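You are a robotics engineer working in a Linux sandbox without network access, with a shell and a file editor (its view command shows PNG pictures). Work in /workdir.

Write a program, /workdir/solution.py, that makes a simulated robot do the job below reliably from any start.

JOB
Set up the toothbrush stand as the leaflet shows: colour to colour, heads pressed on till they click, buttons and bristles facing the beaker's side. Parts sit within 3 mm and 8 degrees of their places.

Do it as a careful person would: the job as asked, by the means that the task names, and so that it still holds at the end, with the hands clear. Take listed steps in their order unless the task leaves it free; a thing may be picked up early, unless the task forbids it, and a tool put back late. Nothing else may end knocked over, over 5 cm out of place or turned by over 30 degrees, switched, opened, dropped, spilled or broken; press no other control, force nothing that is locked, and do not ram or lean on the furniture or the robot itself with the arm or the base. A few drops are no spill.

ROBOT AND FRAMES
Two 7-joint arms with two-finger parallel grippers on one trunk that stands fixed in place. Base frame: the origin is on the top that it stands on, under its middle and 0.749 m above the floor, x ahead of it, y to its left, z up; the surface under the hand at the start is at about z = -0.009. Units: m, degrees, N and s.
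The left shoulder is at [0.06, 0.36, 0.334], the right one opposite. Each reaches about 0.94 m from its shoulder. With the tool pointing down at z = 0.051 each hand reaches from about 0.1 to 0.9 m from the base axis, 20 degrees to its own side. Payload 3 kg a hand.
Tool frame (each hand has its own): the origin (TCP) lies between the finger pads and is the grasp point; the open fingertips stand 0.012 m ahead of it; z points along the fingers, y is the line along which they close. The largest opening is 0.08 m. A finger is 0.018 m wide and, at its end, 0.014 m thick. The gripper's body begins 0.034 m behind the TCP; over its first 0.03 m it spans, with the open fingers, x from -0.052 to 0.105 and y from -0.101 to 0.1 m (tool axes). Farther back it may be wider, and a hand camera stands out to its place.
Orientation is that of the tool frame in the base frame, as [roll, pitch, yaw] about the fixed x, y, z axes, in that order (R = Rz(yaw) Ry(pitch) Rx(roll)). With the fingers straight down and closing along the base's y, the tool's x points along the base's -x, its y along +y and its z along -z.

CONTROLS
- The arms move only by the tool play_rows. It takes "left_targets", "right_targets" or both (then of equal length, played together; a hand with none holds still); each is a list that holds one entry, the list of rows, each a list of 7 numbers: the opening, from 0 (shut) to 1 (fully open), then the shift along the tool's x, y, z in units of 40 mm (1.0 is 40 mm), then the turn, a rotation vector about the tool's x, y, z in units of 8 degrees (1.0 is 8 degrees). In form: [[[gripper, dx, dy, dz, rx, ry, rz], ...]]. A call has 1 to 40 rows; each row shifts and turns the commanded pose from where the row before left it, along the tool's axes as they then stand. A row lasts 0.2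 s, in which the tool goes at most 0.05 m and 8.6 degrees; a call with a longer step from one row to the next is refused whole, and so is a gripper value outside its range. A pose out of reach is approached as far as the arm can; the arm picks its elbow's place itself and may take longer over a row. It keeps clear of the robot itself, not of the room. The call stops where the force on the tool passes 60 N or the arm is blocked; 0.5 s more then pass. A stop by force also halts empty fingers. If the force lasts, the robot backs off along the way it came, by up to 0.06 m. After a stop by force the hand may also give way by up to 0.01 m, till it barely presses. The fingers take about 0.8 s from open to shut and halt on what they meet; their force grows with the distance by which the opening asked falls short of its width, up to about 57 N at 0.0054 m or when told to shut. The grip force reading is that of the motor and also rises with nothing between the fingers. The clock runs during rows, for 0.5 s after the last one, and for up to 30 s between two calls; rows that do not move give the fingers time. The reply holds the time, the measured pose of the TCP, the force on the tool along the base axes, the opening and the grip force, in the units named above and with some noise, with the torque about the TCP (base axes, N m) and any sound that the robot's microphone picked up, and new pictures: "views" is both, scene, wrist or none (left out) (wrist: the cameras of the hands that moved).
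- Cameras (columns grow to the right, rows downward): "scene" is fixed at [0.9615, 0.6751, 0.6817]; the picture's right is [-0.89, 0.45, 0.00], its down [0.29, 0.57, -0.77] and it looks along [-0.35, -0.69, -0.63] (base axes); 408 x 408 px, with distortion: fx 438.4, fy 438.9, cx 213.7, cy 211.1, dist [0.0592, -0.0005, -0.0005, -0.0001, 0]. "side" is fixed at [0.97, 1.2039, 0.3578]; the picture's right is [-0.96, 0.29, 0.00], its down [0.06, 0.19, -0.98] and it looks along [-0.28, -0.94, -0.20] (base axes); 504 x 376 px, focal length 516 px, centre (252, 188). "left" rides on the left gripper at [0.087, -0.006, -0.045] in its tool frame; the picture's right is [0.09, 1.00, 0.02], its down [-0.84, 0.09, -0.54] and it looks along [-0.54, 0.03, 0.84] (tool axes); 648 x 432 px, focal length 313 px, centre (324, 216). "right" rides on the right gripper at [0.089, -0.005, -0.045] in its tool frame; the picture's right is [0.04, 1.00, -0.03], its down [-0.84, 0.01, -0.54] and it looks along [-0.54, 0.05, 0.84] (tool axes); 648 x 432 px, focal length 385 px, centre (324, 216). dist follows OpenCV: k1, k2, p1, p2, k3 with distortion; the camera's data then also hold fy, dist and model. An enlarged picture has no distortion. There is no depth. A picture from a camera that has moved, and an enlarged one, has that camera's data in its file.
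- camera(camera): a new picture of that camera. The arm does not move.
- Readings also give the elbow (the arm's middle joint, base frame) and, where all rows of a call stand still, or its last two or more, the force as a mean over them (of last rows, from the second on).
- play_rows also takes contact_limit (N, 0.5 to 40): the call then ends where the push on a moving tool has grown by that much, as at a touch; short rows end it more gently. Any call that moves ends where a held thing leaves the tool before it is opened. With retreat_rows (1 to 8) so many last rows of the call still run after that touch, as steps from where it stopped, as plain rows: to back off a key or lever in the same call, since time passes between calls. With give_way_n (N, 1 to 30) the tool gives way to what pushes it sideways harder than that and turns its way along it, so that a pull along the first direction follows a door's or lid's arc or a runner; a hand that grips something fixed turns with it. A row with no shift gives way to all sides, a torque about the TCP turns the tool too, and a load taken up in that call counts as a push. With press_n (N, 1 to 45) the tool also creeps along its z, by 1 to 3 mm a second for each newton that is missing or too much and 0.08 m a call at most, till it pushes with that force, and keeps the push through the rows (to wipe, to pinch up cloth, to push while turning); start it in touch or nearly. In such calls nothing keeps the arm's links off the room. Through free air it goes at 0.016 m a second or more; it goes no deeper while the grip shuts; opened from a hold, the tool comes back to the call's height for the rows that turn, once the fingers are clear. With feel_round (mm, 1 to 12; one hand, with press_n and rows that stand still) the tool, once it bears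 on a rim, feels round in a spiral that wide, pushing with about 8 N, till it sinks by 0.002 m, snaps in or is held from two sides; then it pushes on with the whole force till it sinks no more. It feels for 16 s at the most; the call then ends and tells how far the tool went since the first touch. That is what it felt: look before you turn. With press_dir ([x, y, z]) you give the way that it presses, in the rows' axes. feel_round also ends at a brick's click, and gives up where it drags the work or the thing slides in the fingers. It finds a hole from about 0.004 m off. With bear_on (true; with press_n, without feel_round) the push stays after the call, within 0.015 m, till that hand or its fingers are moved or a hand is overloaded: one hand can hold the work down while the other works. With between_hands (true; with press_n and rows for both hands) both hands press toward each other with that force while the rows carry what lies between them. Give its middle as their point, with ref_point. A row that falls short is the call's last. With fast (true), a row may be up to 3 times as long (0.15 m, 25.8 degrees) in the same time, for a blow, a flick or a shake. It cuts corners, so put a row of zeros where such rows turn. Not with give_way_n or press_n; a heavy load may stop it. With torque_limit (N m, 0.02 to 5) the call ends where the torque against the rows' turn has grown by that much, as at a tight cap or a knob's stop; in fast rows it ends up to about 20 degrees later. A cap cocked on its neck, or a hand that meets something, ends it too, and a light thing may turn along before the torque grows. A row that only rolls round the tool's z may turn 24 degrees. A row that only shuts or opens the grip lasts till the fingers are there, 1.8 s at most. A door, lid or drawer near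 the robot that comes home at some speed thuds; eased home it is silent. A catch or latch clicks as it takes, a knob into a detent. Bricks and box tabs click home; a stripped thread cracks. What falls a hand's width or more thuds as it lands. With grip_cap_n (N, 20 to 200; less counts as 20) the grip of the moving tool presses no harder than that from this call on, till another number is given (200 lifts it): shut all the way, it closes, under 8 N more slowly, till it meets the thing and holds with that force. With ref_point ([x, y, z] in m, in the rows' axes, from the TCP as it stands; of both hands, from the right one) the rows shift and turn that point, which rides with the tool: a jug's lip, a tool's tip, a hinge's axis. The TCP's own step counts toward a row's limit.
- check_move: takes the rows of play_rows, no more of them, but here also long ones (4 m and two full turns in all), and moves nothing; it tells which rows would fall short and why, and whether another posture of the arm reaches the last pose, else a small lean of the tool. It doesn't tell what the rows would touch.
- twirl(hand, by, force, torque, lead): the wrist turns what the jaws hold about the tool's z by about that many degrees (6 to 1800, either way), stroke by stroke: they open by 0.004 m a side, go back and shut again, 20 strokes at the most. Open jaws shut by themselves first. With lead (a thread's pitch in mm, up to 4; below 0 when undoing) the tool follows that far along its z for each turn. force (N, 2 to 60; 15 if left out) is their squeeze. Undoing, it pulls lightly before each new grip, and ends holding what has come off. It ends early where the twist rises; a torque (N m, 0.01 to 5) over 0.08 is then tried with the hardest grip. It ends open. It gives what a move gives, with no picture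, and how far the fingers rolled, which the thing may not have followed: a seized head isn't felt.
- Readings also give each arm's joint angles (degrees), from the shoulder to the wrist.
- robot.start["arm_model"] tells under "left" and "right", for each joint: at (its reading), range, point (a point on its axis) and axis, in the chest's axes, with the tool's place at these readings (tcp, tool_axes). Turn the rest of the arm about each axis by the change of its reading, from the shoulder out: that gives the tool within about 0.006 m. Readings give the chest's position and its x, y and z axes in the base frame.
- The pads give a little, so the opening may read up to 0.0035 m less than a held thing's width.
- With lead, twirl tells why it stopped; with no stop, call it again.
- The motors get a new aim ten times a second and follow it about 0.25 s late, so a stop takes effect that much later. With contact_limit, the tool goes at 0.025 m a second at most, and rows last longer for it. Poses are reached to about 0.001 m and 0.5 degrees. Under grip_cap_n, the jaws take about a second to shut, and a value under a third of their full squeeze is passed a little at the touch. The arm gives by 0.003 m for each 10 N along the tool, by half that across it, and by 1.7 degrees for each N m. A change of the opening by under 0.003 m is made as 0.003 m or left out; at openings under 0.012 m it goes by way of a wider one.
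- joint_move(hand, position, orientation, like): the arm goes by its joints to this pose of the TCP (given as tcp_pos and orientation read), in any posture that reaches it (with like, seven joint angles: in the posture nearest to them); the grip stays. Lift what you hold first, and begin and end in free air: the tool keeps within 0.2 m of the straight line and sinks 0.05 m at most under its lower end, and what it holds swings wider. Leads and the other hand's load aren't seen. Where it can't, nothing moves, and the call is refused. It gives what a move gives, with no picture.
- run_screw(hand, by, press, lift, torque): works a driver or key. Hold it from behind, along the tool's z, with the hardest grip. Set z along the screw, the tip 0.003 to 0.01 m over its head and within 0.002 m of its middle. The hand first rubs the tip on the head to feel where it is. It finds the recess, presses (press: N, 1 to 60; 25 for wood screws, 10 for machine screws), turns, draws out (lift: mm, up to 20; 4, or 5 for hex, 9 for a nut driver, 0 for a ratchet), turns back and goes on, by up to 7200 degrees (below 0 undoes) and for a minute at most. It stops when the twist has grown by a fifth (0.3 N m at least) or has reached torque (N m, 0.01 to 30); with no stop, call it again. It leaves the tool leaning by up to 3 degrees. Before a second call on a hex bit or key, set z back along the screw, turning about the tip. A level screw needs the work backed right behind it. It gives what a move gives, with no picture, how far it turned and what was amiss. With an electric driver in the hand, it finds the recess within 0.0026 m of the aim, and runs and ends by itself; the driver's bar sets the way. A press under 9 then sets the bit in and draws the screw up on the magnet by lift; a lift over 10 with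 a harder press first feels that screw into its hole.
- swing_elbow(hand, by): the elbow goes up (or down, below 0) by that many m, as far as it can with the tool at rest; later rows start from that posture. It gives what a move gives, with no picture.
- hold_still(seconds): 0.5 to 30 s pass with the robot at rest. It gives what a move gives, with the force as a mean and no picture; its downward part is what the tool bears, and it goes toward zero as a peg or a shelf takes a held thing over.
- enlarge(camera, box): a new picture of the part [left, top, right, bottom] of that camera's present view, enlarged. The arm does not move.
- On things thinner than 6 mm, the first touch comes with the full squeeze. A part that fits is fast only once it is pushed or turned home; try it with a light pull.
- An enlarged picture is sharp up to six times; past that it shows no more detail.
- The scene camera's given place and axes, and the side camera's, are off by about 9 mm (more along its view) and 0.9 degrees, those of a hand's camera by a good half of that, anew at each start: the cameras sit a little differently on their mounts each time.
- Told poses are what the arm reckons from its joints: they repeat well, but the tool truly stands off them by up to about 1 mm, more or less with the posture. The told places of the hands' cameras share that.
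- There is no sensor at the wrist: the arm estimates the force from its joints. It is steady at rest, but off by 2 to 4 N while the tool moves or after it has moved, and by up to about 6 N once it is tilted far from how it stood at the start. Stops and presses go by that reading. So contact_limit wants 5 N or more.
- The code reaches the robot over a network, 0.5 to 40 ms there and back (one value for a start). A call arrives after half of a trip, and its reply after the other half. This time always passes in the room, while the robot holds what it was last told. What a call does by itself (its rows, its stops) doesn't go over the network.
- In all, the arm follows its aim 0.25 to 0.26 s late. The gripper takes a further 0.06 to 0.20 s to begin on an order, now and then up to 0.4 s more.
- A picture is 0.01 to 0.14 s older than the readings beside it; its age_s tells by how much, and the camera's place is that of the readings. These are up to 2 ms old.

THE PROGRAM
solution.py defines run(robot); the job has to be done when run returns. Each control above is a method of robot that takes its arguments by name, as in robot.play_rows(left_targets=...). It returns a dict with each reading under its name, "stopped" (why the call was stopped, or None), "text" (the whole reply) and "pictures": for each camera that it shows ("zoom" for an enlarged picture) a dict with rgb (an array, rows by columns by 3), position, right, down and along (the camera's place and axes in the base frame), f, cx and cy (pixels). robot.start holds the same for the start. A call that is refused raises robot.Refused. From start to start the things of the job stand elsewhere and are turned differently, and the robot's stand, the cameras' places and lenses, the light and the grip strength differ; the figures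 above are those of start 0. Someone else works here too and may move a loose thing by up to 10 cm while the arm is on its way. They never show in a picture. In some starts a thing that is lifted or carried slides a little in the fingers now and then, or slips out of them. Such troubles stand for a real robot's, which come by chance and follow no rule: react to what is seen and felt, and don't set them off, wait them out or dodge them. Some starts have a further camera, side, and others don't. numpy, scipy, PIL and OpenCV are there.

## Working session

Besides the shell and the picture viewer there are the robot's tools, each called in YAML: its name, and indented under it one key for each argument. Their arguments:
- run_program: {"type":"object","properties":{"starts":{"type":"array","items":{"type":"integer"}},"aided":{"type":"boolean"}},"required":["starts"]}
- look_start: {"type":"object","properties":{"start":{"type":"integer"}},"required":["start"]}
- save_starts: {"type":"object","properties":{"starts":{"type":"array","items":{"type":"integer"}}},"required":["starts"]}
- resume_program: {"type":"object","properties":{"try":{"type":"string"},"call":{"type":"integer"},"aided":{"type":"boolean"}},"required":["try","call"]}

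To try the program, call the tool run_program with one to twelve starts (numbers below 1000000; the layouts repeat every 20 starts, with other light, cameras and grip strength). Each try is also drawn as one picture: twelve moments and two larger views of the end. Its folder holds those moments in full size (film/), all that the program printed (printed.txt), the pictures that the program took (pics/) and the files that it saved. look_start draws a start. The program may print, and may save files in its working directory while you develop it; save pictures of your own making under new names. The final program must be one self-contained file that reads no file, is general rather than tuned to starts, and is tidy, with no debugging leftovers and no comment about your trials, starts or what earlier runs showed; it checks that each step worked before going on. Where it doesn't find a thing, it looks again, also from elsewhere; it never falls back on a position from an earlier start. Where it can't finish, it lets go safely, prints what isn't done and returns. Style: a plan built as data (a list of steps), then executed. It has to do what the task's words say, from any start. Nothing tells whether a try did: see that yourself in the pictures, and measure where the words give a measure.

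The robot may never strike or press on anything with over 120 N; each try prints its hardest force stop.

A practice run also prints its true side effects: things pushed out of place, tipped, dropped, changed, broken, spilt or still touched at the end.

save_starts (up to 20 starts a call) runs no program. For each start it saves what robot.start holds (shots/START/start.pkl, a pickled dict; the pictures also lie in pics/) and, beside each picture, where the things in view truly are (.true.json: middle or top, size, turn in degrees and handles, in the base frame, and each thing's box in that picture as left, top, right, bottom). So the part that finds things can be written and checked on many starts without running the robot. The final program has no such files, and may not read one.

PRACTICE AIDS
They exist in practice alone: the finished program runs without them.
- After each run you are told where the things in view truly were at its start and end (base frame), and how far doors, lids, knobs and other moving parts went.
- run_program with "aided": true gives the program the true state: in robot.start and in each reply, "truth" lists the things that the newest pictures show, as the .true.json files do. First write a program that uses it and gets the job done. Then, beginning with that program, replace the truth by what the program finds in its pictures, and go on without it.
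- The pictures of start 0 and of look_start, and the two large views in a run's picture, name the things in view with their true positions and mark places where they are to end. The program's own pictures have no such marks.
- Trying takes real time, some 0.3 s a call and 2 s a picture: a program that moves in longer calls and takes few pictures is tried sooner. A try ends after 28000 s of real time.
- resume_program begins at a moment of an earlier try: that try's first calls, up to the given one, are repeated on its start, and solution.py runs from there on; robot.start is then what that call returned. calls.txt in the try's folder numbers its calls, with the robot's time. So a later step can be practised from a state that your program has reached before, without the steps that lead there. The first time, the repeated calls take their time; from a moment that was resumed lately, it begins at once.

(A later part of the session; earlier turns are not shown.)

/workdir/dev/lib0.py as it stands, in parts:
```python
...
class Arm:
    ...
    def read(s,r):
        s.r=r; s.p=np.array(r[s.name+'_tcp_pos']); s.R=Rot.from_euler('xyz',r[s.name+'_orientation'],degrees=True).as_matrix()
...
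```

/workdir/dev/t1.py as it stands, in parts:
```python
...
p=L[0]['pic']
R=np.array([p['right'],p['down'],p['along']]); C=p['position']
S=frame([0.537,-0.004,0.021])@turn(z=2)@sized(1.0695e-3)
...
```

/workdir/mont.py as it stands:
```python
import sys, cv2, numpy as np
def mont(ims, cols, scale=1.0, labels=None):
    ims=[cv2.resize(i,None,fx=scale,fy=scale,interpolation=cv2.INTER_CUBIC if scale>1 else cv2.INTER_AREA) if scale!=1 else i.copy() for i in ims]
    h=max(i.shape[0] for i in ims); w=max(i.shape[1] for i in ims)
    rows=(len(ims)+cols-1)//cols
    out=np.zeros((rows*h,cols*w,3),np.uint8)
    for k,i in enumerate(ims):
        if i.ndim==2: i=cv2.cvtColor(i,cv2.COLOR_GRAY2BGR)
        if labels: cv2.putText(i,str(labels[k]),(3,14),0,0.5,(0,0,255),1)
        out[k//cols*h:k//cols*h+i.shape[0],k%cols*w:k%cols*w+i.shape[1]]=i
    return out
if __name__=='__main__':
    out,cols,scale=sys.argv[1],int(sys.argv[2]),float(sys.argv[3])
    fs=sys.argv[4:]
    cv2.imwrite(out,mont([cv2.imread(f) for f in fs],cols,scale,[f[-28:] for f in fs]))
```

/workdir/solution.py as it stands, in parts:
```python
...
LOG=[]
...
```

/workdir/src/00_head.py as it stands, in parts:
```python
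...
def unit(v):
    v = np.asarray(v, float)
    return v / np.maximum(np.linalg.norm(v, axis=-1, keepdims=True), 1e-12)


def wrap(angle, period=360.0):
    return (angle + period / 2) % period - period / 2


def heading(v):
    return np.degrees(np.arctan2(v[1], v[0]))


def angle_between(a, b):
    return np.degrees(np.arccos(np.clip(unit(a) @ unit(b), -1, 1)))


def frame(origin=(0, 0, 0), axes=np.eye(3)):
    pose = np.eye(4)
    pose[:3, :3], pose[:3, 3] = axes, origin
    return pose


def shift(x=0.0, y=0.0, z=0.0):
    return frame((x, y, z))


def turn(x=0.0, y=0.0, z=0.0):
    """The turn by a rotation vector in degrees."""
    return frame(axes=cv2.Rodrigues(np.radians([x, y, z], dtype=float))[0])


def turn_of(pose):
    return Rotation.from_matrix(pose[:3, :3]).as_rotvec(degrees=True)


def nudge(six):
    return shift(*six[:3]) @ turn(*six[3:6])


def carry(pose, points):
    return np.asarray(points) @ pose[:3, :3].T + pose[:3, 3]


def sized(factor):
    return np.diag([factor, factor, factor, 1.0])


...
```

View /workdir/v/a.png

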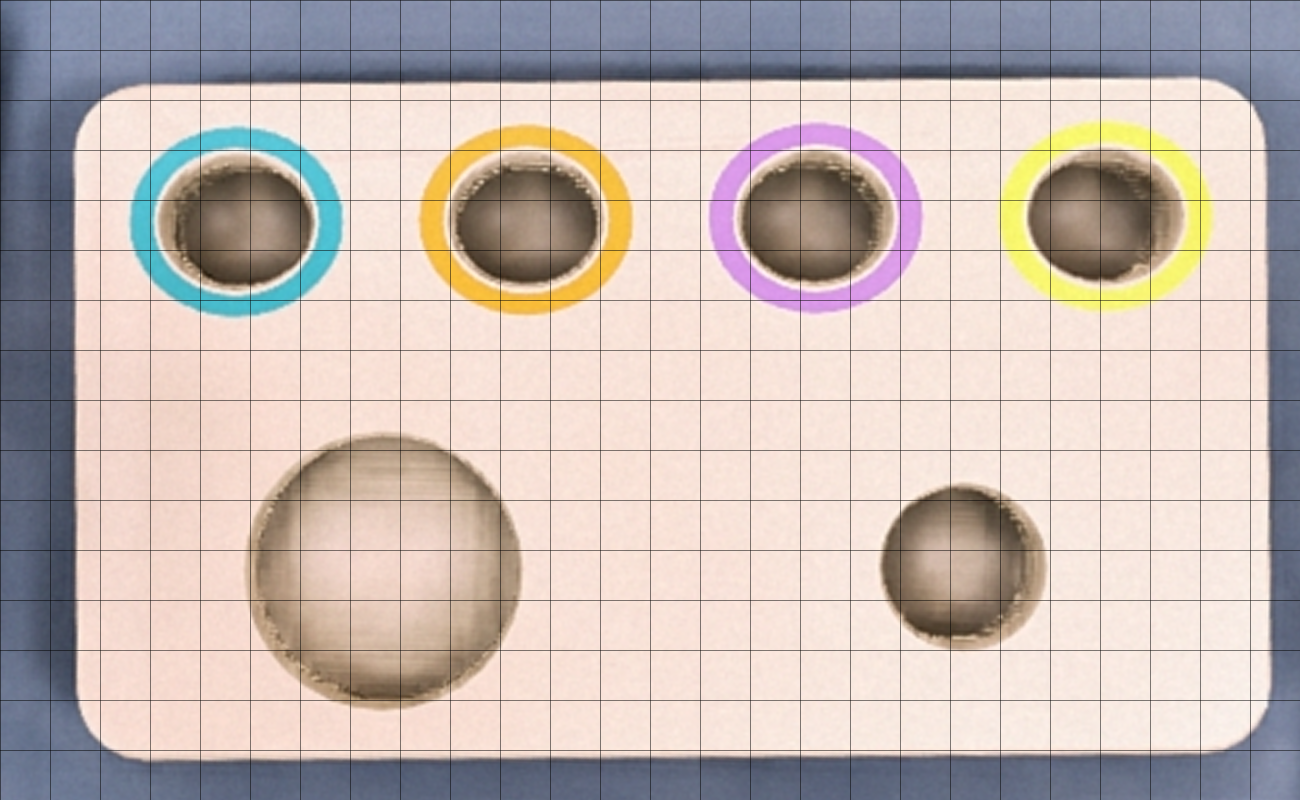

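```bash
cd /workdir; cat > src/10_shapes.py <<'E'


# ---------------------------------------------------------------- shapes
# All shapes are in mm at their nominal size: z runs up from the foot, x is the way a part faces.

COLOURS = ("teal", "orange", "purple", "yellow")


class Loft:
    """A solid of oval sections (z, half depth, half width, drawn as an edge?), listed round its skin."""

    def __init__(self, sections, place=np.eye(4), bore=None):
        self.z, self.a, self.b, self.sharp = np.array(sections, float).T
        self.place, self.bore = place, bore
        self.outer = slice(0, int(np.argmax(self.z)) + 1)

    def point(self, i, t, angle):
        z, a, b = (v[i] + t * (v[i + 1] - v[i]) for v in (self.z, self.a, self.b))
        return np.stack(np.broadcast_arrays(a * np.cos(angle), b * np.sin(angle), z), -1)

    def facing(self, i, t, angle, eye):
        """The cosine between the skin's normal and the way to the eye."""
        here = self.point(i, t, angle)
        normal = np.cross(self.point(i, t, angle + 1e-4) - here, self.point(i, t + 1e-4, angle) - here)
        return (unit(normal * 1e8) * unit(eye - here)).sum(-1)

    def holds(self, points):
        x, y, z = np.moveaxis(carry(inverse(self.place), points), -1, 0)
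        a, b = (np.interp(z, self.z[self.outer], v[self.outer], 1e-6, 1e-6) + 1e-6 for v in (self.a, self.b))
        inside = (x / a) ** 2 + (y / b) ** 2 < 0.94
        if self.bore:
            inside &= (z < self.bore[0]) | (np.hypot(x, y) > a - self.bore[1])
        return inside

    def edges(self, eye, pitch):
        """Points and directions of the outline and the sharp rims as seen from the eye."""
        eye = carry(inverse(self.place), eye)
        points, ahead = [], []
        sweep = np.linspace(0, 2 * np.pi, 145)
        last = len(self.z) - 1
        for i in range(last):
            count = int(abs(self.z[i + 1] - self.z[i]) / pitch + 0.5)
            if count == 0 or self.z[i + 1] < self.z[i]:
                continue
            t = (np.arange(count) + 0.5) / count
            face = self.facing(i, t[:, None], sweep, eye)
            row, col = np.nonzero(face[:, 1:] * face[:, :-1] < 0)
            angle = sweep[col] + sweep[1] * face[row, col] / (face[row, col] - face[row, col + 1])
            points.append(self.point(i, t[row], angle))
            ahead.append(self.point(i, t[row] + 0.01, angle))
        for i in np.flatnonzero(self.sharp):
            angle = np.linspace(0, 2 * np.pi, max(16, int(np.pi * (self.a[i] + self.b[i]) / pitch)), False)
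            sides = [(j, t) for j, t in ((i - 1, 1.0), (i, 0.0)) if 0 <= j < last]
            angle = angle[np.max([self.facing(j, t, angle, eye) for j, t in sides], 0) > 0]
            points.append(self.point(*sides[0], angle))
            ahead.append(self.point(*sides[0], angle + 0.01))
        points, ahead = (carry(self.place, np.concatenate(v)) for v in (points, ahead))
        return points, unit(ahead - points)

    def skin(self, pitch):
        found = []
        for i in range(len(self.z) - 1):
            length = np.hypot(self.z[i + 1] - self.z[i], self.b[i + 1] - self.b[i])
            for t in np.linspace(0, 1, int(length / pitch) + 1, False):
                radius = self.b[i] + t * (self.b[i + 1] - self.b[i])
                count = 4 * int(1.6 * radius / pitch + 1.5)
                found.append(self.point(i, t, np.linspace(0, 2 * np.pi, count, False)))
        return carry(self.place, np.concatenate(found))


class Shape:
    """Solids, and lines printed on them (each a pair: points in order, their normals)."""

    def __init__(self, lofts, lines=(), pitch=2.0):
        self.lofts, self.lines, self.pitch = lofts, lines, pitch
        if lofts:
            self.skin = np.concatenate([loft.skin(4.0) for loft in lofts])
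            self.height = self.skin[:, 2].max()

    def edges(self, eye):
        found = [loft.edges(eye, self.pitch) for loft in self.lofts]
        for points, normals in self.lines:
            seen = (unit(eye - points) * normals).sum(-1) > 0.12
            found.append((points[seen], unit(np.gradient(points, axis=0))[seen]))
        points, ways = (np.concatenate(v) for v in zip(*found))
        if self.lofts:
            steps = np.geomspace(0.7, self.height * 1.1 + 15, 36)
            rays = points[:, None] + unit(eye - points)[:, None] * steps[:, None]
            hidden = np.any([loft.holds(rays).any(1) for loft in self.lofts], 0)
            points, ways = points[~hidden], ways[~hidden]
        return points, ways


def oval(x, y, a, b):
    angle = np.linspace(0, 2 * np.pi, int(1.2 * (a + b)), False)
    return np.stack([x + a * np.cos(angle), y + b * np.sin(angle), 0 * angle], -1), UP


def straight(start, end):
    return np.linspace(start, end, int(np.linalg.norm(np.subtract(end, start)) / 5)), UP


# The stand's frame lies in the middle of its top face, with x toward the beaker's side.
STAND_HALF = (68.0, 120.0)
STAND_HEIGHT = 28.0
SOCKETS = [(-40.0, y) for y in (-87.0, -29.0, 29.0, 87.0)]
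WELLS = {"beaker": (30.0, -58.0, 27.6), "tube": (30.0, 58.0, 16.6)}
STAND = Shape([], [oval(x, y, 19.3, 21.3) for x, y in SOCKETS]
              + [oval(x, y, r, r) for x, y, r in WELLS.values()]
              + [straight((s * 68, -104, 0), (s * 68, 104, 0)) for s in (-1, 1)]
              + [straight((-52, s * 120, 0), (52, s * 120, 0)) for s in (-1, 1)])
E
cat > src/20_vision.py <<'E'


# ---------------------------------------------------------------- pictures

def sample(image, pixels):
    """The image's values at the given (column, row) places; zero outside it."""
    flat = pixels.reshape(-1, pixels.shape[-2], 2).astype(np.float32)
    return cv2.remap(image, flat, None, cv2.INTER_LINEAR).reshape(pixels.shape[:-1] + image.shape[2:])


class View:
    """A picture with the pose of its camera."""

    def __init__(self, picture, correction=np.eye(4)):
        self.rgb = picture["rgb"]
        axes = Rotation.from_matrix(np.transpose([picture[k] for k in ("right", "down", "along")]))
        self.told = frame(picture["position"], axes.as_matrix())
        self.pose = self.told @ correction
        self.f = picture["f"]
        self.centre = np.array([picture["cx"], picture["cy"]]) - 0.5
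        self.size = np.array(self.rgb.shape[1::-1])
        self.blocked = np.zeros(self.rgb.shape[:2], np.uint8)
        self._slopes = None

    def pixels(self, points):
        """Pixels of points in the camera's frame."""
        return self.centre + self.f * points[..., :2] / np.maximum(points[..., 2:], 0.005)

    def project(self, points):
        return self.pixels(carry(inverse(self.pose), points))

    def shows(self, pixels, margin=3):
        return np.all((pixels > margin) & (pixels < self.size - 1 - margin), -1)

    def slopes(self, pixels, normals):
        """How fast the colour changes along the normals, less what it changes across them."""
        if self._slopes is None:
            smooth = cv2.GaussianBlur(np.log(self.rgb.astype(np.float32) + 40), (0, 0), 1.0)
            self._slopes = [cv2.Sobel(smooth, -1, *order, scale=0.125) for order in ((1, 0), (0, 1))]
        gx, gy = (sample(g, pixels) for g in self._slopes)
        nx, ny = normals[..., :1], normals[..., 1:]
        along = np.linalg.norm(gx * nx + gy * ny, axis=-1)
        return np.maximum(along - np.linalg.norm(gy * nx - gx * ny, axis=-1), 0)


def outline(view, shape, to_camera, blocked):
    """The edge points of a shape that a view shows, with their pixels and their normals there."""
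    points, ways = shape.edges(inverse(to_camera)[:3, 3])
    pixels = view.pixels(carry(to_camera, points))
    normals = unit(view.pixels(carry(to_camera, points + 0.05 * ways)) - pixels)[:, ::-1] * (1, -1)
    keep = view.shows(pixels)
    if keep.any():
        keep &= sample(blocked, pixels) == 0
    return points[keep], pixels[keep], normals[keep]


def edges_near(view, pixels, normals, reach, count=5):
    """The strongest edges of the picture along each normal: their offsets in pixels and weights."""
    steps = np.arange(-int(reach) - 1, int(reach) + 2)
    slope = view.slopes(pixels[:, None] + normals[:, None] * steps[:, None], normals[:, None])
    before, here, after = slope[:, :-2], slope[:, 1:-1], slope[:, 2:]
    peak = np.where((here > before) & (here >= after), here, 0)
    offset = steps[1:-1] + np.clip(0.5 * (after - before) / np.maximum(2 * here - before - after, 1e-6), -1, 1)
    best = np.argsort(-peak, 1)[:, :count]
    peak, offset = np.take_along_axis(peak, best, 1), np.take_along_axis(offset, best, 1)
    return offset, peak ** 2 / (peak ** 2 + 0.04 ** 2)


def align(sights, shape, to_camera, spread, reach):
    """Fits a shape's edges to those in pictures.

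    sights are pairs (view, mask of what is hidden); to_camera(x, view) places the shape for the
    unknowns x, which are expected within spread of zero; reach is how far off the edges may be at first.
    Returns x, the share of the outline that lies on an edge in each view, and the doubt left in x.
    """
    spread = np.asarray(spread, float)
    x, shares, normal = np.zeros(len(spread)), np.zeros(len(sights)), np.eye(len(spread))
    for width in reach * np.array([1, 0.6, 0.3, 0.15, 0.05, 0]):
        rows = []
        for k, (view, blocked) in enumerate(sights):
            placed = to_camera(x * spread, view)
            points, pixels, normals = outline(view, shape, placed, blocked)
            if len(points) < 8:
                continue
            per_metre = view.f / np.median(carry(placed, points)[:, 2])
            sigma = max(width * per_metre, 0.15 * MM * per_metre, 0.7)
            moved = [view.pixels(carry(to_camera((x + d) * spread, view), points)) for d in np.eye(len(x)) * 1e-3]
            jacobian = ((np.array(moved) - pixels) * normals).sum(-1).T * 1e3
            offset, weight = edges_near(view, pixels, normals, min(2.5 * sigma + 2, 120))
            rows.append((jacobian / sigma, offset / sigma, weight, np.full(len(points), k)))
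        if not rows:
            break
        jacobian, offset, weight, owner = (np.concatenate(v) for v in zip(*rows))
        step = np.zeros(len(x))
        for narrow in (1, 1, 1, 1.4, 1.4, 1.4) if width else (1,) * 5:
            pull = weight * np.exp(-0.5 * (narrow * (offset - (jacobian @ step)[:, None])) ** 2)
            total = pull.sum(1) + 1e-9
            trust = total / (total + 0.15)
            weighted = jacobian.T * trust * 0.25
            normal = weighted @ jacobian + np.eye(len(x))
            step = np.linalg.solve(normal, weighted @ ((pull * offset).sum(1) / total) - x)
        x += step
        on_edge = ((np.abs(offset - (jacobian @ step)[:, None]) < 2) & (weight > 0.2)).any(1)
        shares = np.array([on_edge[owner == k].mean() if (owner == k).any() else np.nan for k in range(len(sights))])
    return x * spread, shares, np.sqrt(np.diag(inverse(normal))) * spread
E
cat > dev/base.py <<'E'
import glob,pickle,sys,time,json,os
sys.path.insert(0,'/workdir')
from mont import mont
for _f in sorted(glob.glob('/workdir/src/*.py')): exec(compile(open(_f).read(),_f,'exec'))
np.set_printoptions(precision=2,suppress=True,linewidth=170)
def draw(view,items,scale=1):
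    im=cv2.resize(view.rgb[:,:,::-1].copy(),None,fx=scale,fy=scale,interpolation=cv2.INTER_CUBIC)
    for shape,pose in items:
        _,px,n=outline(view,shape,inverse(view.pose)@pose,view.blocked)
        for p in (px+0.5)*scale-0.5: cv2.circle(im,tuple(np.round(p*8).astype(int)),8,(0,255,0),-1,cv2.LINE_AA,3)
    return im
E
cat > dev/t2.py <<'E'
exec(open('dev/base.py').read())
L=pickle.load(open('runs/005_start0/log.pkl','rb'))
S0=frame([0.537,-0.004,0.021])@turn(z=2)
cal={}
for hand in('right','left'):
    V=[View(l['pic']) for l in L if l['tag']=='cal' and l['hand']==hand]
    for sub in ([0,1,2,3,4,5,6],[0,1,3],[0,1,3,4],[2,4,5]):
        t=time.time()
        f=lambda x,v: inverse(v.told@nudge(x[7:]))@S0@nudge(x)@sized(1.0695e-3*(1+x[6]))
        x,sh,sd=align([(V[i],V[i].blocked) for i in sub],STAND,f,[.01,.01,.01,.1,.1,3,.03,.005,.005,.005,.6,.6,.6],0.005)
        print(hand,x[:3]*1e3,x[3:6],'%.4f'%(1.0695*(1+x[6])),x[7:10]*1e3,x[10:],sh,'%.1f'%(time.time()-t))
        if len(sub)==7:
            cal[hand]=nudge(x[7:]); S=S0@nudge(x); sc=1.0695e-3*(1+x[6]); print(sd[7:10]*1e3,sd[10:])
            for v in V:
                v.pose=v.told@cal[hand]
                y,sh,_=align([(v,v.blocked)],STAND,lambda y,v:inverse(v.pose)@S@nudge(y)@sized(sc),[.01,.01,.01,1,1,1],0.001)
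                print('   ',y[:3]*1e3,y[3:],sh)
pickle.dump(cal,open('dev/cal5.pkl','wb'))
cv2.imwrite('v/a.png',draw(V[3],[(STAND,S@sized(sc))],2))
E
python3 dev/t2.py
```

```text
right [ 0.54 -0.29 -0.89] [-0.05  0.27  0.27] 1.0667 [-4.94 -1.72  0.2 ] [ 0.29 -0.04  0.13] [0.96 1.   0.95 0.99 0.9  0.83 0.99] 0.2
[0.26 0.22 0.8 ] [0.03 0.04 0.11]
    [ 0.04  0.16 -0.04] [ 0.03 -0.16 -0.  ] [0.96]
    [-0.23  0.11  0.51] [0.1 0.1 0.1] [1.]
    [-0.05 -0.46  0.18] [ 0.01  0.07 -0.01] [1.]
    [-0.05  0.42 -0.45] [0.21 0.15 0.04] [0.99]
    [ 0.19  0.31 -0.43] [-0.09 -0.11  0.05] [0.98]
    [-0.64 -0.1   0.45] [ 0.04 -1.06  0.01] [0.95]
    [ 0.06  0.03 -0.04] [-0.    0.21 -0.03] [0.98]
right [ 0.44 -0.26 -0.91] [-0.03  0.19  0.09] 1.0658 [-4.07 -1.55  0.43] [ 0.35 -0.18  0.31] [0.96 1.   0.99] 0.0
right [ 0.61 -0.19 -0.91] [-0.08  0.2   0.04] 1.0640 [-3.63 -1.39  1.01] [ 0.34 -0.23  0.32] [0.96 1.   0.98 0.94] 0.1
right [ 0.5  -0.31 -0.83] [-0.04  0.13  1.43] 1.0512 [-9.77 -2.67  5.71] [ 0.11  0.79 -0.82] [0.97 0.97 0.83] 0.0
left [ 0.6  -0.07  0.43] [-0.03  0.17  0.31] 1.0678 [ 1.29 -3.52 -7.03] [-0.16 -0.3   0.02] [0.94 1.   1.   0.99 0.99 0.94 0.95] 0.1
[0.32 0.27 0.94] [0.04 0.05 0.13]
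    [ 0.14  0.19 -0.24] [-0.1  -0.18  0.01] [0.94]
    [-0.26 -0.48  0.27] [-0.08  0.28 -0.1 ] [1.]
    [-0.3   0.28  0.49] [0.05 0.16 0.07] [1.]
    [-0.02 -0.17  0.14] [-0.2   0.19 -0.01] [0.99]
    [0.26 0.16 0.49] [-0.06 -0.27  0.12] [0.99]
    [-0.25  0.19 -0.97] [0.13 0.02 0.02] [0.95]
    [0.15 0.05 0.11] [ 0.01  0.25 -0.04] [0.95]
left [ 0.53 -0.33 -0.  ] [-0.05  0.19 -0.18] 1.0685 [ 2.8  -2.82 -6.95] [-0.01 -0.54  0.44] [0.94 1.   0.99] 0.0
left [ 0.55 -0.26 -0.02] [-0.05  0.14 -0.12] 1.0733 [ 2.91 -3.25 -8.48] [-0.08 -0.55  0.39] [0.95 1.   0.99 0.98] 0.1
left [0.51 0.04 0.91] [-0.05  0.11 -0.04] 1.0799 [  3.82  -3.55 -11.59] [-0.19 -0.69  0.35] [0.99 0.99 0.95] 0.0
```

```bash
cd /workdir; cat > dev/t3.py <<'E'
exec(open('dev/base.py').read())
L=pickle.load(open('runs/005_start0/log.pkl','rb')); L4=pickle.load(open('runs/004_start0/log.pkl','rb'))
cal=pickle.load(open('dev/cal5.pkl','rb'))
def ortho(l,foot,w,z0,z1,res,g=10):
    v=View(l['pic'],cal[l['hand']]); foot=np.array(foot)
    S=frame(foot)@turn(z=heading(v.pose[:3,3]-foot))@sized(1.0695e-3)
    zs,ys=np.meshgrid(np.arange(z1,z0,-res),np.arange(-w,w,res),indexing='ij')
    im=sample(v.rgb[:,:,::-1].copy(),v.project(carry(S,np.stack([0*zs,ys,zs],-1))))
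    for z in range(z0,z1+1,g):
        r=int(round((z1-z)/res)); im[min(r,len(im)-1),::3]=(0,255,0); cv2.putText(im,str(z),(0,r-2),0,0.4,(0,255,255),1)
    for y in range(-w,w,g): im[::3,int(round((y+w)/res))]=(0,255,0)
    return im
h=[0.545,-0.243,-0.005]; hd=[0.557,0.321,-0.005]; t=[0.477,0.279,-0.005]
ims=[ortho(L[13],h,20,-10,150,0.16),ortho(L[14],h,15,100,150,0.05,5),ortho(L4[10],hd,20,-5,75,0.08,5),ortho(L[34],t,30,-20,140,0.16),ortho(L[40],t,20,-20,140,0.16)]
cv2.imwrite('v/a.png',np.hstack([i[:1000] for i in ims]))
E
python3 dev/t3.py
```

```text
(no output)
```

View /workdir/v/a.png

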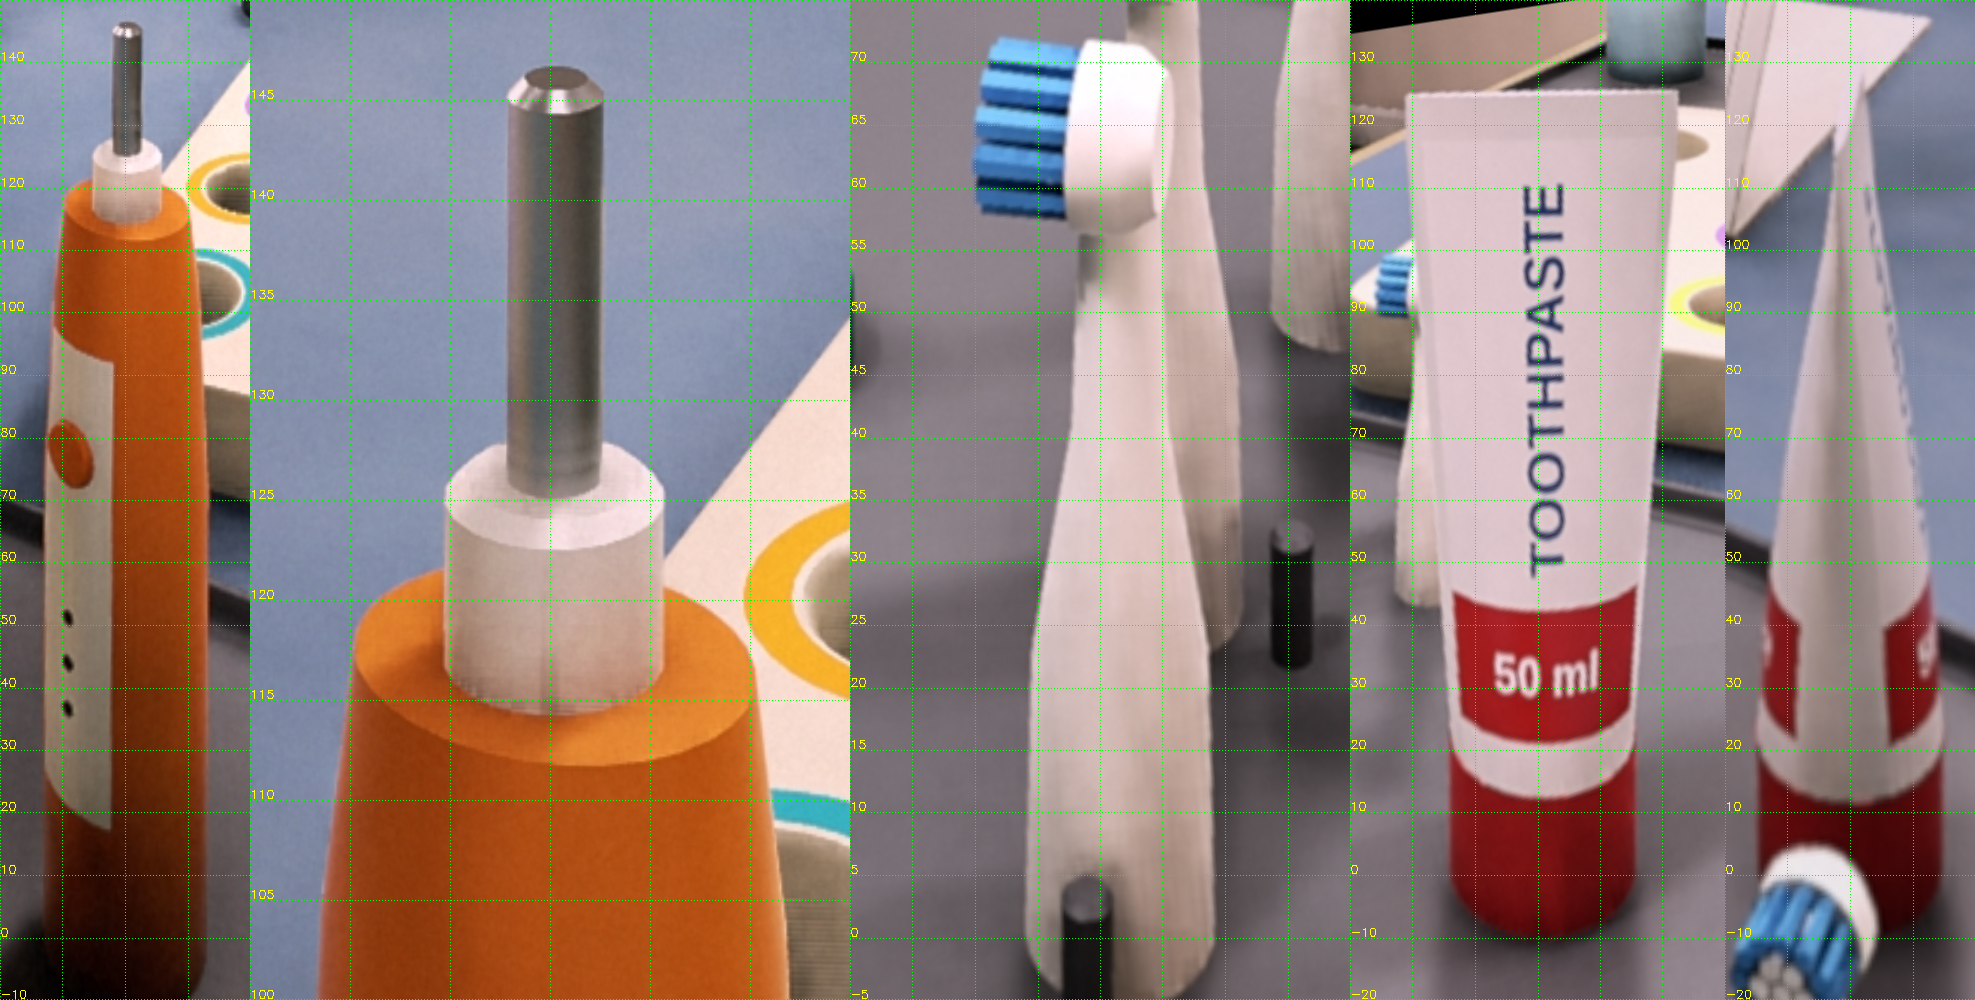

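```bash
cd /workdir; cat > dev/t4.py <<'E'
exec(open('dev/base.py').read())
from scipy.optimize import least_squares
from scipy.spatial import cKDTree
L=pickle.load(open('runs/005_start0/log.pkl','rb')); L4=pickle.load(open('runs/004_start0/log.pkl','rb'))
cal=pickle.load(open('dev/cal5.pkl','rb'))
def on(loft,z,ang):
    z,ang=np.broadcast_arrays(np.asarray(z,float),np.radians(ang))
    a,b=(np.interp(z,loft.z,v) for v in(loft.a,loft.b))
    return np.stack([a*np.cos(ang),b*np.sin(ang),z],-1),unit(np.stack([b*np.cos(ang),a*np.sin(ang),0*z],-1))
def handle(a0=11.5,a=12,b=14,z1=60,k2=.97,k3=.87,zt=118,at=9,bt=10.5,rn=5.5,zn=126,rs=2.4,zs=146,p0=26,p1=98,pa=35):
    l=Loft([(0,0,0,0),(0,a0,a0*b/a,1),(6,a,b,0),(z1,a,b,0),(85,a*k2,b*k2,0),(105,a*k3,b*k3,0),(zt,at,bt,1),(zt,rn,rn,1),(zn,rn,rn,1),(zn+1,4.3,4.3,0),(zn+1,rs,rs,1),(zs,rs,rs,1),(zs+1,1.5,1.5,1),(zs+1,0,0,0)])
    zz=np.linspace(p0,p1,36); aa=np.linspace(-pa,pa,8)
    return Shape([l],[on(l,zz,pa),on(l,zz,-pa),on(l,p0,aa),on(l,p1,aa)],1.0)
def head(r0=7.5,r1=7.3,r2=6.9,r3=3.7,r4=3.3,z2=24,z3=41,zc=63,rd=7,xb=-3.5,xc=-1.5,xf=3.5,rb=6.3,xt=10.5,rk=5.5):
    l=Loft([(0,0,0,0),(0,r0,r0,1),(14,r1,r1,0),(z2,r2,r2,0),(z3,r3,r3,0),(58,r4,r4,0)])
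    d=Loft([(xb,0,0,0),(xb,rk,rk,1),(xc,rd,rd,1),(xf,rd,rd,1),(xf,rb,rb,0),(xt,rb,rb,1),(xt,0,0,0)],shift(z=zc)@turn(y=90))
    return Shape([l,d],[],1.0)
def ring(ro=10.25,c=0.8,h=9,ri=5.8,rc=6.8):
    return Shape([Loft([(0,ri,ri,0),(0,ro-c,ro-c,0),(c,ro,ro,1),(h-c,ro,ro,1),(h,ro-c,ro-c,1),(h,rc,rc,1),(h-1,ri,ri,1),(0,ri,ri,0)],bore=(0,ro-ri))],[],1.0)
def beaker(r0=26,r1=28,h=75,ri=25.5):
    return Shape([Loft([(0,0,0,0),(0,r0,r0,1),(h,r1,r1,1),(h,ri,ri,1),(4,r0-2.5,r0-2.5,0),(4,0,0,0)],bore=(4,2.5))],[],2.0)
def tube(r=15,zc=22,a1=13,b1=16,a2=8.5,b2=18.5,a3=1.2,b3=21.7,h=124,b4=22,a4=1):
    return Shape([Loft([(0,0,0,0),(0,r,r,1),(zc,r,r,1),(50,a1,b1,0),(80,a2,b2,0),(117,a3,b3,0),(h,a4,b4,1),(h,0,0,0)])],[],2.0)
import inspect
ims=[]
for fn,ls,pos,yaw in[(handle,[L[i] for i in(7,10,11,13,14,16,17)],[.545,-.243,-.0057],-112),(head,[L[i] for i in(26,29,32,35,38)]+[L4[10],L4[15]],[.557,.321,-.005],11),(ring,[L[i] for i in(27,30,33,36,39)],[.594,.403,-.009],0),(beaker,[L[i] for i in(9,10,12,15,18)],[.635,-.293,-.0057],0),(tube,[L[i] for i in(28,31,34,37,40)]+[L4[13],L4[17]],[.477,.279,-.005],-65)]:
    V=[View(l['pic'],cal[l['hand']]) for l in ls]
    sig=inspect.signature(fn).parameters; p0=np.array([v.default for v in sig.values()],float); p=p0.copy()
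    P=frame(pos)@turn(z=yaw); sc=sized(1.0685e-3)
    for it in range(3):
        sh=fn(*p)
        f=lambda x,v: shift(*x[6+2*V.index(v):8+2*V.index(v)])@inverse(v.pose)@P@nudge(x)@sc
        x,s,_=align([(v,v.blocked) for v in V],sh,f,[.003,.003,.001,.05,.05,5]+[.0005]*(2*len(V)),0.0015)
        M=[]
        for v in V:
            T=f(x,v); _,px,n=outline(v,sh,T,v.blocked); ppm=v.f/T[2,3]*1e-3
            o,w=edges_near(v,px,n,1.0*ppm+2); w=w*np.exp(-.5*(o/(.6*ppm))**2); j=w.argmax(1); i=np.arange(len(o)); k=w[i,j]>.2
            M.append((v,T,(px+n*o[i,j][:,None])[k],ppm))
        def res(p):
            sh=fn(*p); r=[]
            for v,T,e,ppm in M:
                _,px,n=outline(v,sh,T,v.blocked); j=cKDTree(px).query(e)[1]; r.append(np.abs(((e-px[j])*n[j]).sum(1))/ppm)
            return np.concatenate(r+[(p-p0)*0.1])
        for _ in range(3):
            r=res(p); J=np.array([(res(p+d)-r)/1e-4 for d in np.eye(len(p))*1e-4]).T; J[np.abs(J)>30]=0; w=1/(1+(r/.15)**2); w[-len(p):]=1
            p=p-np.linalg.solve(J.T*w@J,J.T*w@r)
    print(fn.__name__,x[:3]*1e3,x[5],s,{k:round(float(v),2) for k,v in zip(sig,p)})
    for v in (V[1],V[3]):
        ims.append(draw(v,[(fn(*p),v.pose@f(x,v))]))
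cv2.imwrite('v/a.png',mont(ims,4,0.75))
E
time python3 dev/t4.py
```

```text
handle [ 0.3  -0.02  0.26] -0.8734370373543311 [0.87 0.89 0.89 0.89 0.99 0.95 0.94] {'a0': 11.68, 'a': 12.18, 'b': 13.68, 'z1': 61.93, 'k2': 0.99, 'k3': 0.89, 'zt': 117.94, 'at': 9.31, 'bt': 10.79, 'rn': 5.56, 'zn': 126.08, 'rs': 2.34, 'zs': 146.04, 'p0': 26.48, 'p1': 98.25, 'pa': 34.74}
head [-1.44 -0.3   0.88] -0.5569967939221072 [0.81 0.89 0.82 0.84 0.91 0.86 0.8 ] {'r0': 7.58, 'r1': 7.3, 'r2': 7.07, 'r3': 3.93, 'r4': 3.28, 'z2': 22.4, 'z3': 40.02, 'zc': 63.16, 'rd': 6.81, 'xb': -3.53, 'xc': -1.25, 'xf': 3.17, 'rb': 6.23, 'xt': 10.64, 'rk': 5.01}
ring [-0.11 -0.27  1.38] 2.1122876960142767 [0.81 0.82 0.86 0.87 0.83] {'ro': 10.32, 'c': 0.44, 'h': 8.81, 'ri': 5.98, 'rc': 6.68}
beaker [ 0.24 -0.46 -0.58] -0.2957408844680359 [0.99 0.93 0.91 1.   0.99] {'r0': 25.78, 'r1': 28.12, 'h': 74.96, 'ri': 25.4}
tube [ 0.12 -0.46  1.57] 0.19108653409527132 [0.94 0.95 0.91 0.9  0.75 0.9  0.86] {'r': 14.71, 'zc': 21.08, 'a1': 12.67, 'b1': 16.78, 'a2': 8.11, 'b2': 19.01, 'a3': 1.3, 'b3': 21.81, 'h': 123.86, 'b4': 21.99, 'a4': 1.33}
real	0m17.116s
user	0m18.185s
sys	0m0.199s
```

View /workdir/v/a.png

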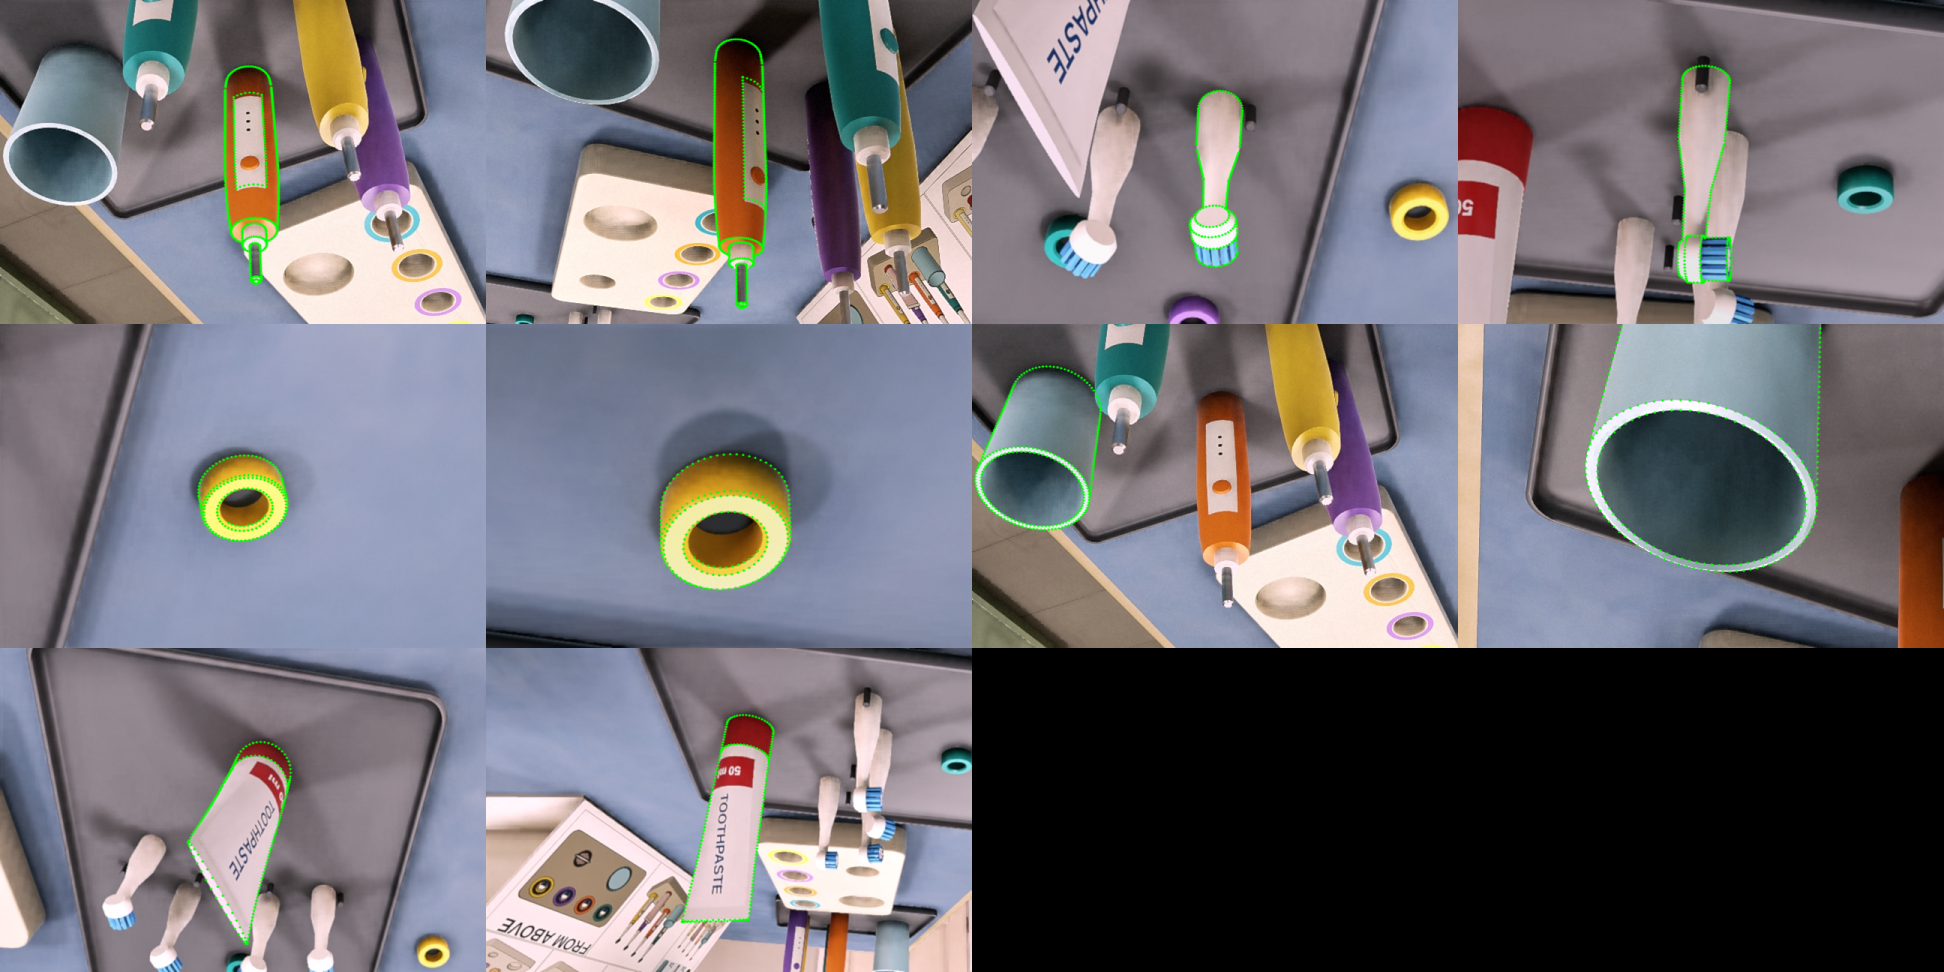

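```bash
cd /workdir; cat >> src/10_shapes.py <<'E'


def printed(loft, z, angle):
    z, angle = np.broadcast_arrays(np.asarray(z, float), np.radians(angle))
    a, b = (np.interp(z, loft.z, v) for v in (loft.a, loft.b))
    return (np.stack([a * np.cos(angle), b * np.sin(angle), z], -1),
            unit(np.stack([b * np.cos(angle), a * np.sin(angle), 0 * z], -1)))


def handle_shape():
    body = Loft([(0, 0, 0, 0), (0, 11.6, 13.2, 1), (6, 12.1, 13.8, 0), (62, 12.1, 13.8, 0), (85, 12, 13.6, 0),
                 (105, 10.8, 12.3, 0), (118, 9.3, 10.8, 1), (118, 5.5, 5.5, 1), (126, 5.5, 5.5, 1),
                 (127, 4.3, 4.3, 0), (127, 2.35, 2.35, 1), (146, 2.35, 2.35, 1), (147, 1.5, 1.5, 1), (147, 0, 0, 0)])
    panel = [printed(body, np.linspace(26.3, 98.2, 48), side) for side in (-34.8, 34.8)]
    panel += [printed(body, z, np.linspace(-34.8, 34.8, 10)) for z in (26.3, 98.2)]
    return Shape([body], panel, 1.5)


SHAPES = {
    "handle": handle_shape(),
    "ring": Shape([Loft([(0, 5.9, 5.9, 0), (0, 10, 10, 1), (0.5, 10.3, 10.3, 0), (8.5, 10.3, 10.3, 0),
                         (9, 10, 10, 1), (9, 6.7, 6.7, 1), (8, 5.9, 5.9, 1), (0, 5.9, 5.9, 0)], bore=(0, 4.3))],
                  pitch=1.0),
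    "head": Shape([Loft([(0, 0, 0, 0), (0, 7.5, 7.5, 1), (22.4, 7.1, 7.1, 0), (40, 3.9, 3.9, 0), (58, 3.3, 3.3, 0)]),
                   Loft([(-3.5, 0, 0, 0), (-3.5, 5, 5, 1), (-1.3, 6.8, 6.8, 1), (3.2, 6.8, 6.8, 1),
                         (3.2, 6.2, 6.2, 0), (10.6, 6.2, 6.2, 1), (10.6, 0, 0, 0)], shift(z=63.2) @ turn(y=90))],
                  pitch=1.0),
    "beaker": Shape([Loft([(0, 0, 0, 0), (0, 25.8, 25.8, 1), (75, 28.1, 28.1, 1), (75, 25.4, 25.4, 1),
                           (4, 23.3, 23.3, 0), (4, 0, 0, 0)], bore=(4, 2.6))]),
    "tube": Shape([Loft([(0, 0, 0, 0), (0, 14.7, 14.7, 1), (21.1, 14.7, 14.7, 1), (50, 12.7, 16.8, 0),
                         (80, 8.1, 19, 0), (117, 1.3, 21.8, 0), (124, 1.3, 22, 1), (124, 0, 0, 0)])]),
}
E
cat > src/40_hand.py <<'E'


# ---------------------------------------------------------------- arms

TOOL_DOWN = frame(axes=np.diag([-1.0, 1.0, -1.0]))
FULL_OPENING = 0.08


class Setback(Exception):
    """A step did not go as planned."""


class Hand:
    """One arm with its gripper and camera."""

    def __init__(self, robot, name):
        self.robot, self.name = robot, name
        self.side = 1 if name == "left" else -1
        self.shoulder = np.add(robot.start["chest position"], robot.start["arm_model"][name]["point"][0])
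        self.read(robot.start)
        self.aim, self.opening = self.pose, self.width
        picture = robot.start["pictures"].get(name) or robot.camera(camera=name)["pictures"][name]
        first = View(picture)
        self.mount, self.f, self.size = inverse(self.pose) @ first.told, first.f, first.size
        self.correction = np.eye(4)

    def read(self, reply):
        def own(key):
            return np.array(reply[f"{self.name}_{key}"])

        self.reply = reply
        self.pose = frame(own("tcp_pos"), Rotation.from_euler("xyz", own("orientation"), degrees=True).as_matrix())
        self.force, self.width, self.joints = own("force"), float(own("width")), own("joint angles")

    def posture(self, poses):
        """For tool poses, with the elbow up: the wrist's place, its bend and its roll (the last joint)."""
        x, z, tip = (poses[..., :3, i] for i in (0, 2, 3))
        forearm = unit((tip - self.shoulder) * (1, 1, 0)) - 0.3 * UP
        for _ in range(6):
            outward = unit(forearm - z * (forearm * z).sum(-1, keepdims=True))
            wrist = tip - 0.207 * z - 0.088 * outward - self.shoulder
            span = np.clip(np.linalg.norm(wrist, axis=-1, keepdims=True), 0.1, 0.719)
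            at_wrist = np.arccos((span ** 2 + 0.3928 ** 2 - 0.3266 ** 2) / (2 * span * 0.3928))
            rise = np.arcsin(unit(wrist)[..., 2:]) - at_wrist - np.radians(12.1)
            forearm = unit(wrist * (1, 1, 0)) * np.cos(rise) + UP * np.sin(rise)
        bend = np.degrees(np.arctan2((forearm * outward).sum(-1), (forearm * z).sum(-1)))
        roll = np.arctan2((np.cross(outward, x) * z).sum(-1), -(outward * x).sum(-1))
        return wrist + self.shoulder, bend, wrap(self.side * np.degrees(roll) + 45) - 45

    def strain(self, poses):
        """0 for easy poses, about 1 where the arm comes to the end of its reach or of a joint."""
        wrist, bend, roll = self.posture(poses)
        span = np.linalg.norm(wrist - self.shoulder, axis=-1)
        near = np.linalg.norm(poses[..., :2, 3] - self.shoulder[:2], axis=-1)
        return np.max([0 * span, (span - 0.62) / 0.08, (0.32 - span) / 0.08, (40 - bend) / 22,
                       (np.abs(roll + 45) - 120) / 35, (0.33 - near) / 0.08], 0)

    def path(self, targets, step=0.045, swing=8.0):
        """Poses in short steps along straight lines through the targets, rolling the way the wrist has room."""
        poses, roll = [self.aim], self.joints[6]
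        for target in targets:
            start = poses[-1]
            change = inverse(start) @ target
            lean = unit(np.cross(UP, change[:3, 2])) * angle_between(UP, change[:3, 2])
            new_roll = self.posture(target)[2]
            expected = self.side * (roll - new_roll)
            twist = turn_of(turn(*-lean) @ change)[2]
            if abs(twist) > 10:
                twist = expected + wrap(twist - expected)
            count = int(max(np.linalg.norm(change[:3, 3]) / step, np.hypot(np.linalg.norm(lean), twist) / swing)) + 1
            poses += [start @ shift(*t * change[:3, 3]) @ turn(*t * lean) @ turn(z=t * twist)
                      for t in np.arange(1, count + 1) / count]
            roll = new_roll
        return poses

    def rows(self, poses):
        changes = [inverse(a) @ b for a, b in zip(poses, poses[1:])]
        grip = np.clip(self.opening / FULL_OPENING, 0, 1)
        rows = [np.r_[grip, c[:3, 3] / 0.04, turn_of(c) / 8].tolist() for c in changes]
        return {f"{self.name}_targets": [rows]}

    def reaches(self, *targets):
        try:
            reply = self.robot.check_move(**self.rows(self.path(targets, 0.2, 30)))
        except self.robot.Refused:
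            return False
        return "fall short" not in reply["text"]

    def play(self, poses, **options):
        """Follows the poses; returns why the arm stopped early, if it did."""
        for first in range(0, len(poses) - 1, 40):
            batch = poses[first:first + 41]
            try:
                self.read(self.robot.play_rows(**self.rows(batch), **options))
            except self.robot.Refused as refusal:
                raise Setback(f"the {self.name} arm refused a move: {refusal}") from refusal
            miss = inverse(batch[-1]) @ self.pose
            there = np.linalg.norm(miss[:3, 3]) < 3 * MM and np.linalg.norm(turn_of(miss)) < 1.5
            self.aim = batch[-1] if there and not self.reply["stopped"] and "press_n" not in options else self.pose
            if self.reply["stopped"]:
                return self.reply["stopped"]
        return None

    def move(self, *targets, step=0.045, **options):
        """Moves through free air."""
        stopped = self.play(self.path(targets, step), **options)
        if stopped:
            raise Setback(f"the {self.name} arm stopped: {stopped}")
        if np.linalg.norm(self.pose[:3, 3] - targets[-1][:3, 3]) > 0.02:
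            raise Setback(f"the {self.name} arm fell short")

    def set_jaws(self, opening, **options):
        self.opening = opening
        self.play([self.aim] * 2, **options)

    def camera_pose(self, pose=None):
        return (self.pose if pose is None else pose) @ self.mount @ self.correction

    def facing(self, target, distance, bearing, dip):
        """The tool pose from which the camera looks at the target along a bearing, dipping below the level."""
        eye = self.camera_pose(np.eye(4))
        pose = turn(z=bearing) @ turn(y=dip - 90 + angle_between(eye[:3, 2], UP)) @ TOOL_DOWN
        return shift(*target - carry(pose @ eye, (0, 0, distance))) @ pose

    def picture(self, points=None, margin=0.0):
        """A picture enlarged so that it just holds the points and a margin round them."""
        low, span = np.zeros(2), self.size
        if points is not None:
            seen = carry(inverse(self.camera_pose()), np.reshape(points, (-1, 3)))
            depth = np.maximum(seen[:, 2:], 0.02)
            pixels = self.size / 2 + self.f * seen[:, :2] / depth
            first = np.clip((pixels - self.f * margin / depth).min(0), 0, self.size)
            last = np.clip((pixels + self.f * margin / depth).max(0), 0, self.size)
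            span = np.ceil(self.size * max(1 / 6, *(last - first) / self.size))
            low = np.clip(np.round((first + last - span) / 2), 0, self.size - span)
        reply = self.robot.enlarge(camera=self.name, box=[int(v) for v in (*low, *low + span)])
        return View(reply["pictures"]["zoom"], self.correction)
E
cat > dev/collect.py <<'E'

import pickle
def run(robot):
    H=[Hand(robot,'left'),Hand(robot,'right')]; LOG=[]; out=open('log.txt','w')
    st=[t for t in robot.start['truth'] if t['name']=='toothbrush stand'][0]
    c=np.array(st['centre'])+[0,0,0.014]
    S=frame(c)@turn(z=st['yaw']-90)
    corners=carry(S,[(x,y,0) for x in(-.07,.07) for y in(-.125,.125)])
    def go(h,P):
        try: h.move(P)
        except Setback as e: print(e)
        print(h.name,P[:3,3].round(3),h.joints,np.round(h.posture(P)[1:],1),'%.2f'%h.strain(P),((h.pose-P)[:3,3]*1e3).round(1),file=out)
    def shot(h,tag,*a):
        v=h.picture(*a); LOG.append(dict(tag=tag,hand=h.name,pic=dict(rgb=v.rgb,position=v.told[:3,3],right=v.told[:3,0],down=v.told[:3,1],along=v.told[:3,2],f=v.f,cx=v.centre[0]+.5,cy=v.centre[1]+.5),pose=h.pose))
    def best(h,target,d,b,dip):
        C=[(abs(db)/40+abs(dd)/15,h.facing(target,d,b+db,dip+dd)) for db in range(-180,180,15) for dd in(-15,-8,0,8,15)]
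        return min(C,key=lambda q:q[0]+3*h.strain(q[1])**2)[1]
    park=lambda h: shift(0.42,0.5*h.side,0.42)@TOOL_DOWN
    for h in H:
        go(h,h.facing(np.array([0.46,0.24*h.side,0]),0.56,0,82)); shot(h,'first')
    for h in H: go(h,park(h))
    for h in H:
        az=heading(c-h.shoulder)
        for b,dip,d in((80,55,.34),(20,85,.5),(0,60,.24),(-50,50,.42),(-110,55,.34)):
            go(h,best(h,c,d,az+b*h.side,dip)); shot(h,'cal',corners,0.01)
        pts=[t['centre'] for t in robot.start['truth'] if t['name']==('brush head' if h.side>0 else 'toothbrush handle')]
        z=np.mean(pts,0)*[1,1,0]+[0.02,0,0.03]; az=heading(z-h.shoulder)
        for b,dip,d in((-140,60,.44),(-60,88,.46),(60,60,.44)):
            go(h,best(h,z,d,az+b*h.side,dip)); shot(h,'zone')
        go(h,park(h))
    pickle.dump(dict(log=LOG,truth=robot.camera(camera='scene')['truth']),open('survey.pkl','wb'))
E
cat src/*.py dev/collect.py > solution.py
```

```text
(no output)
```

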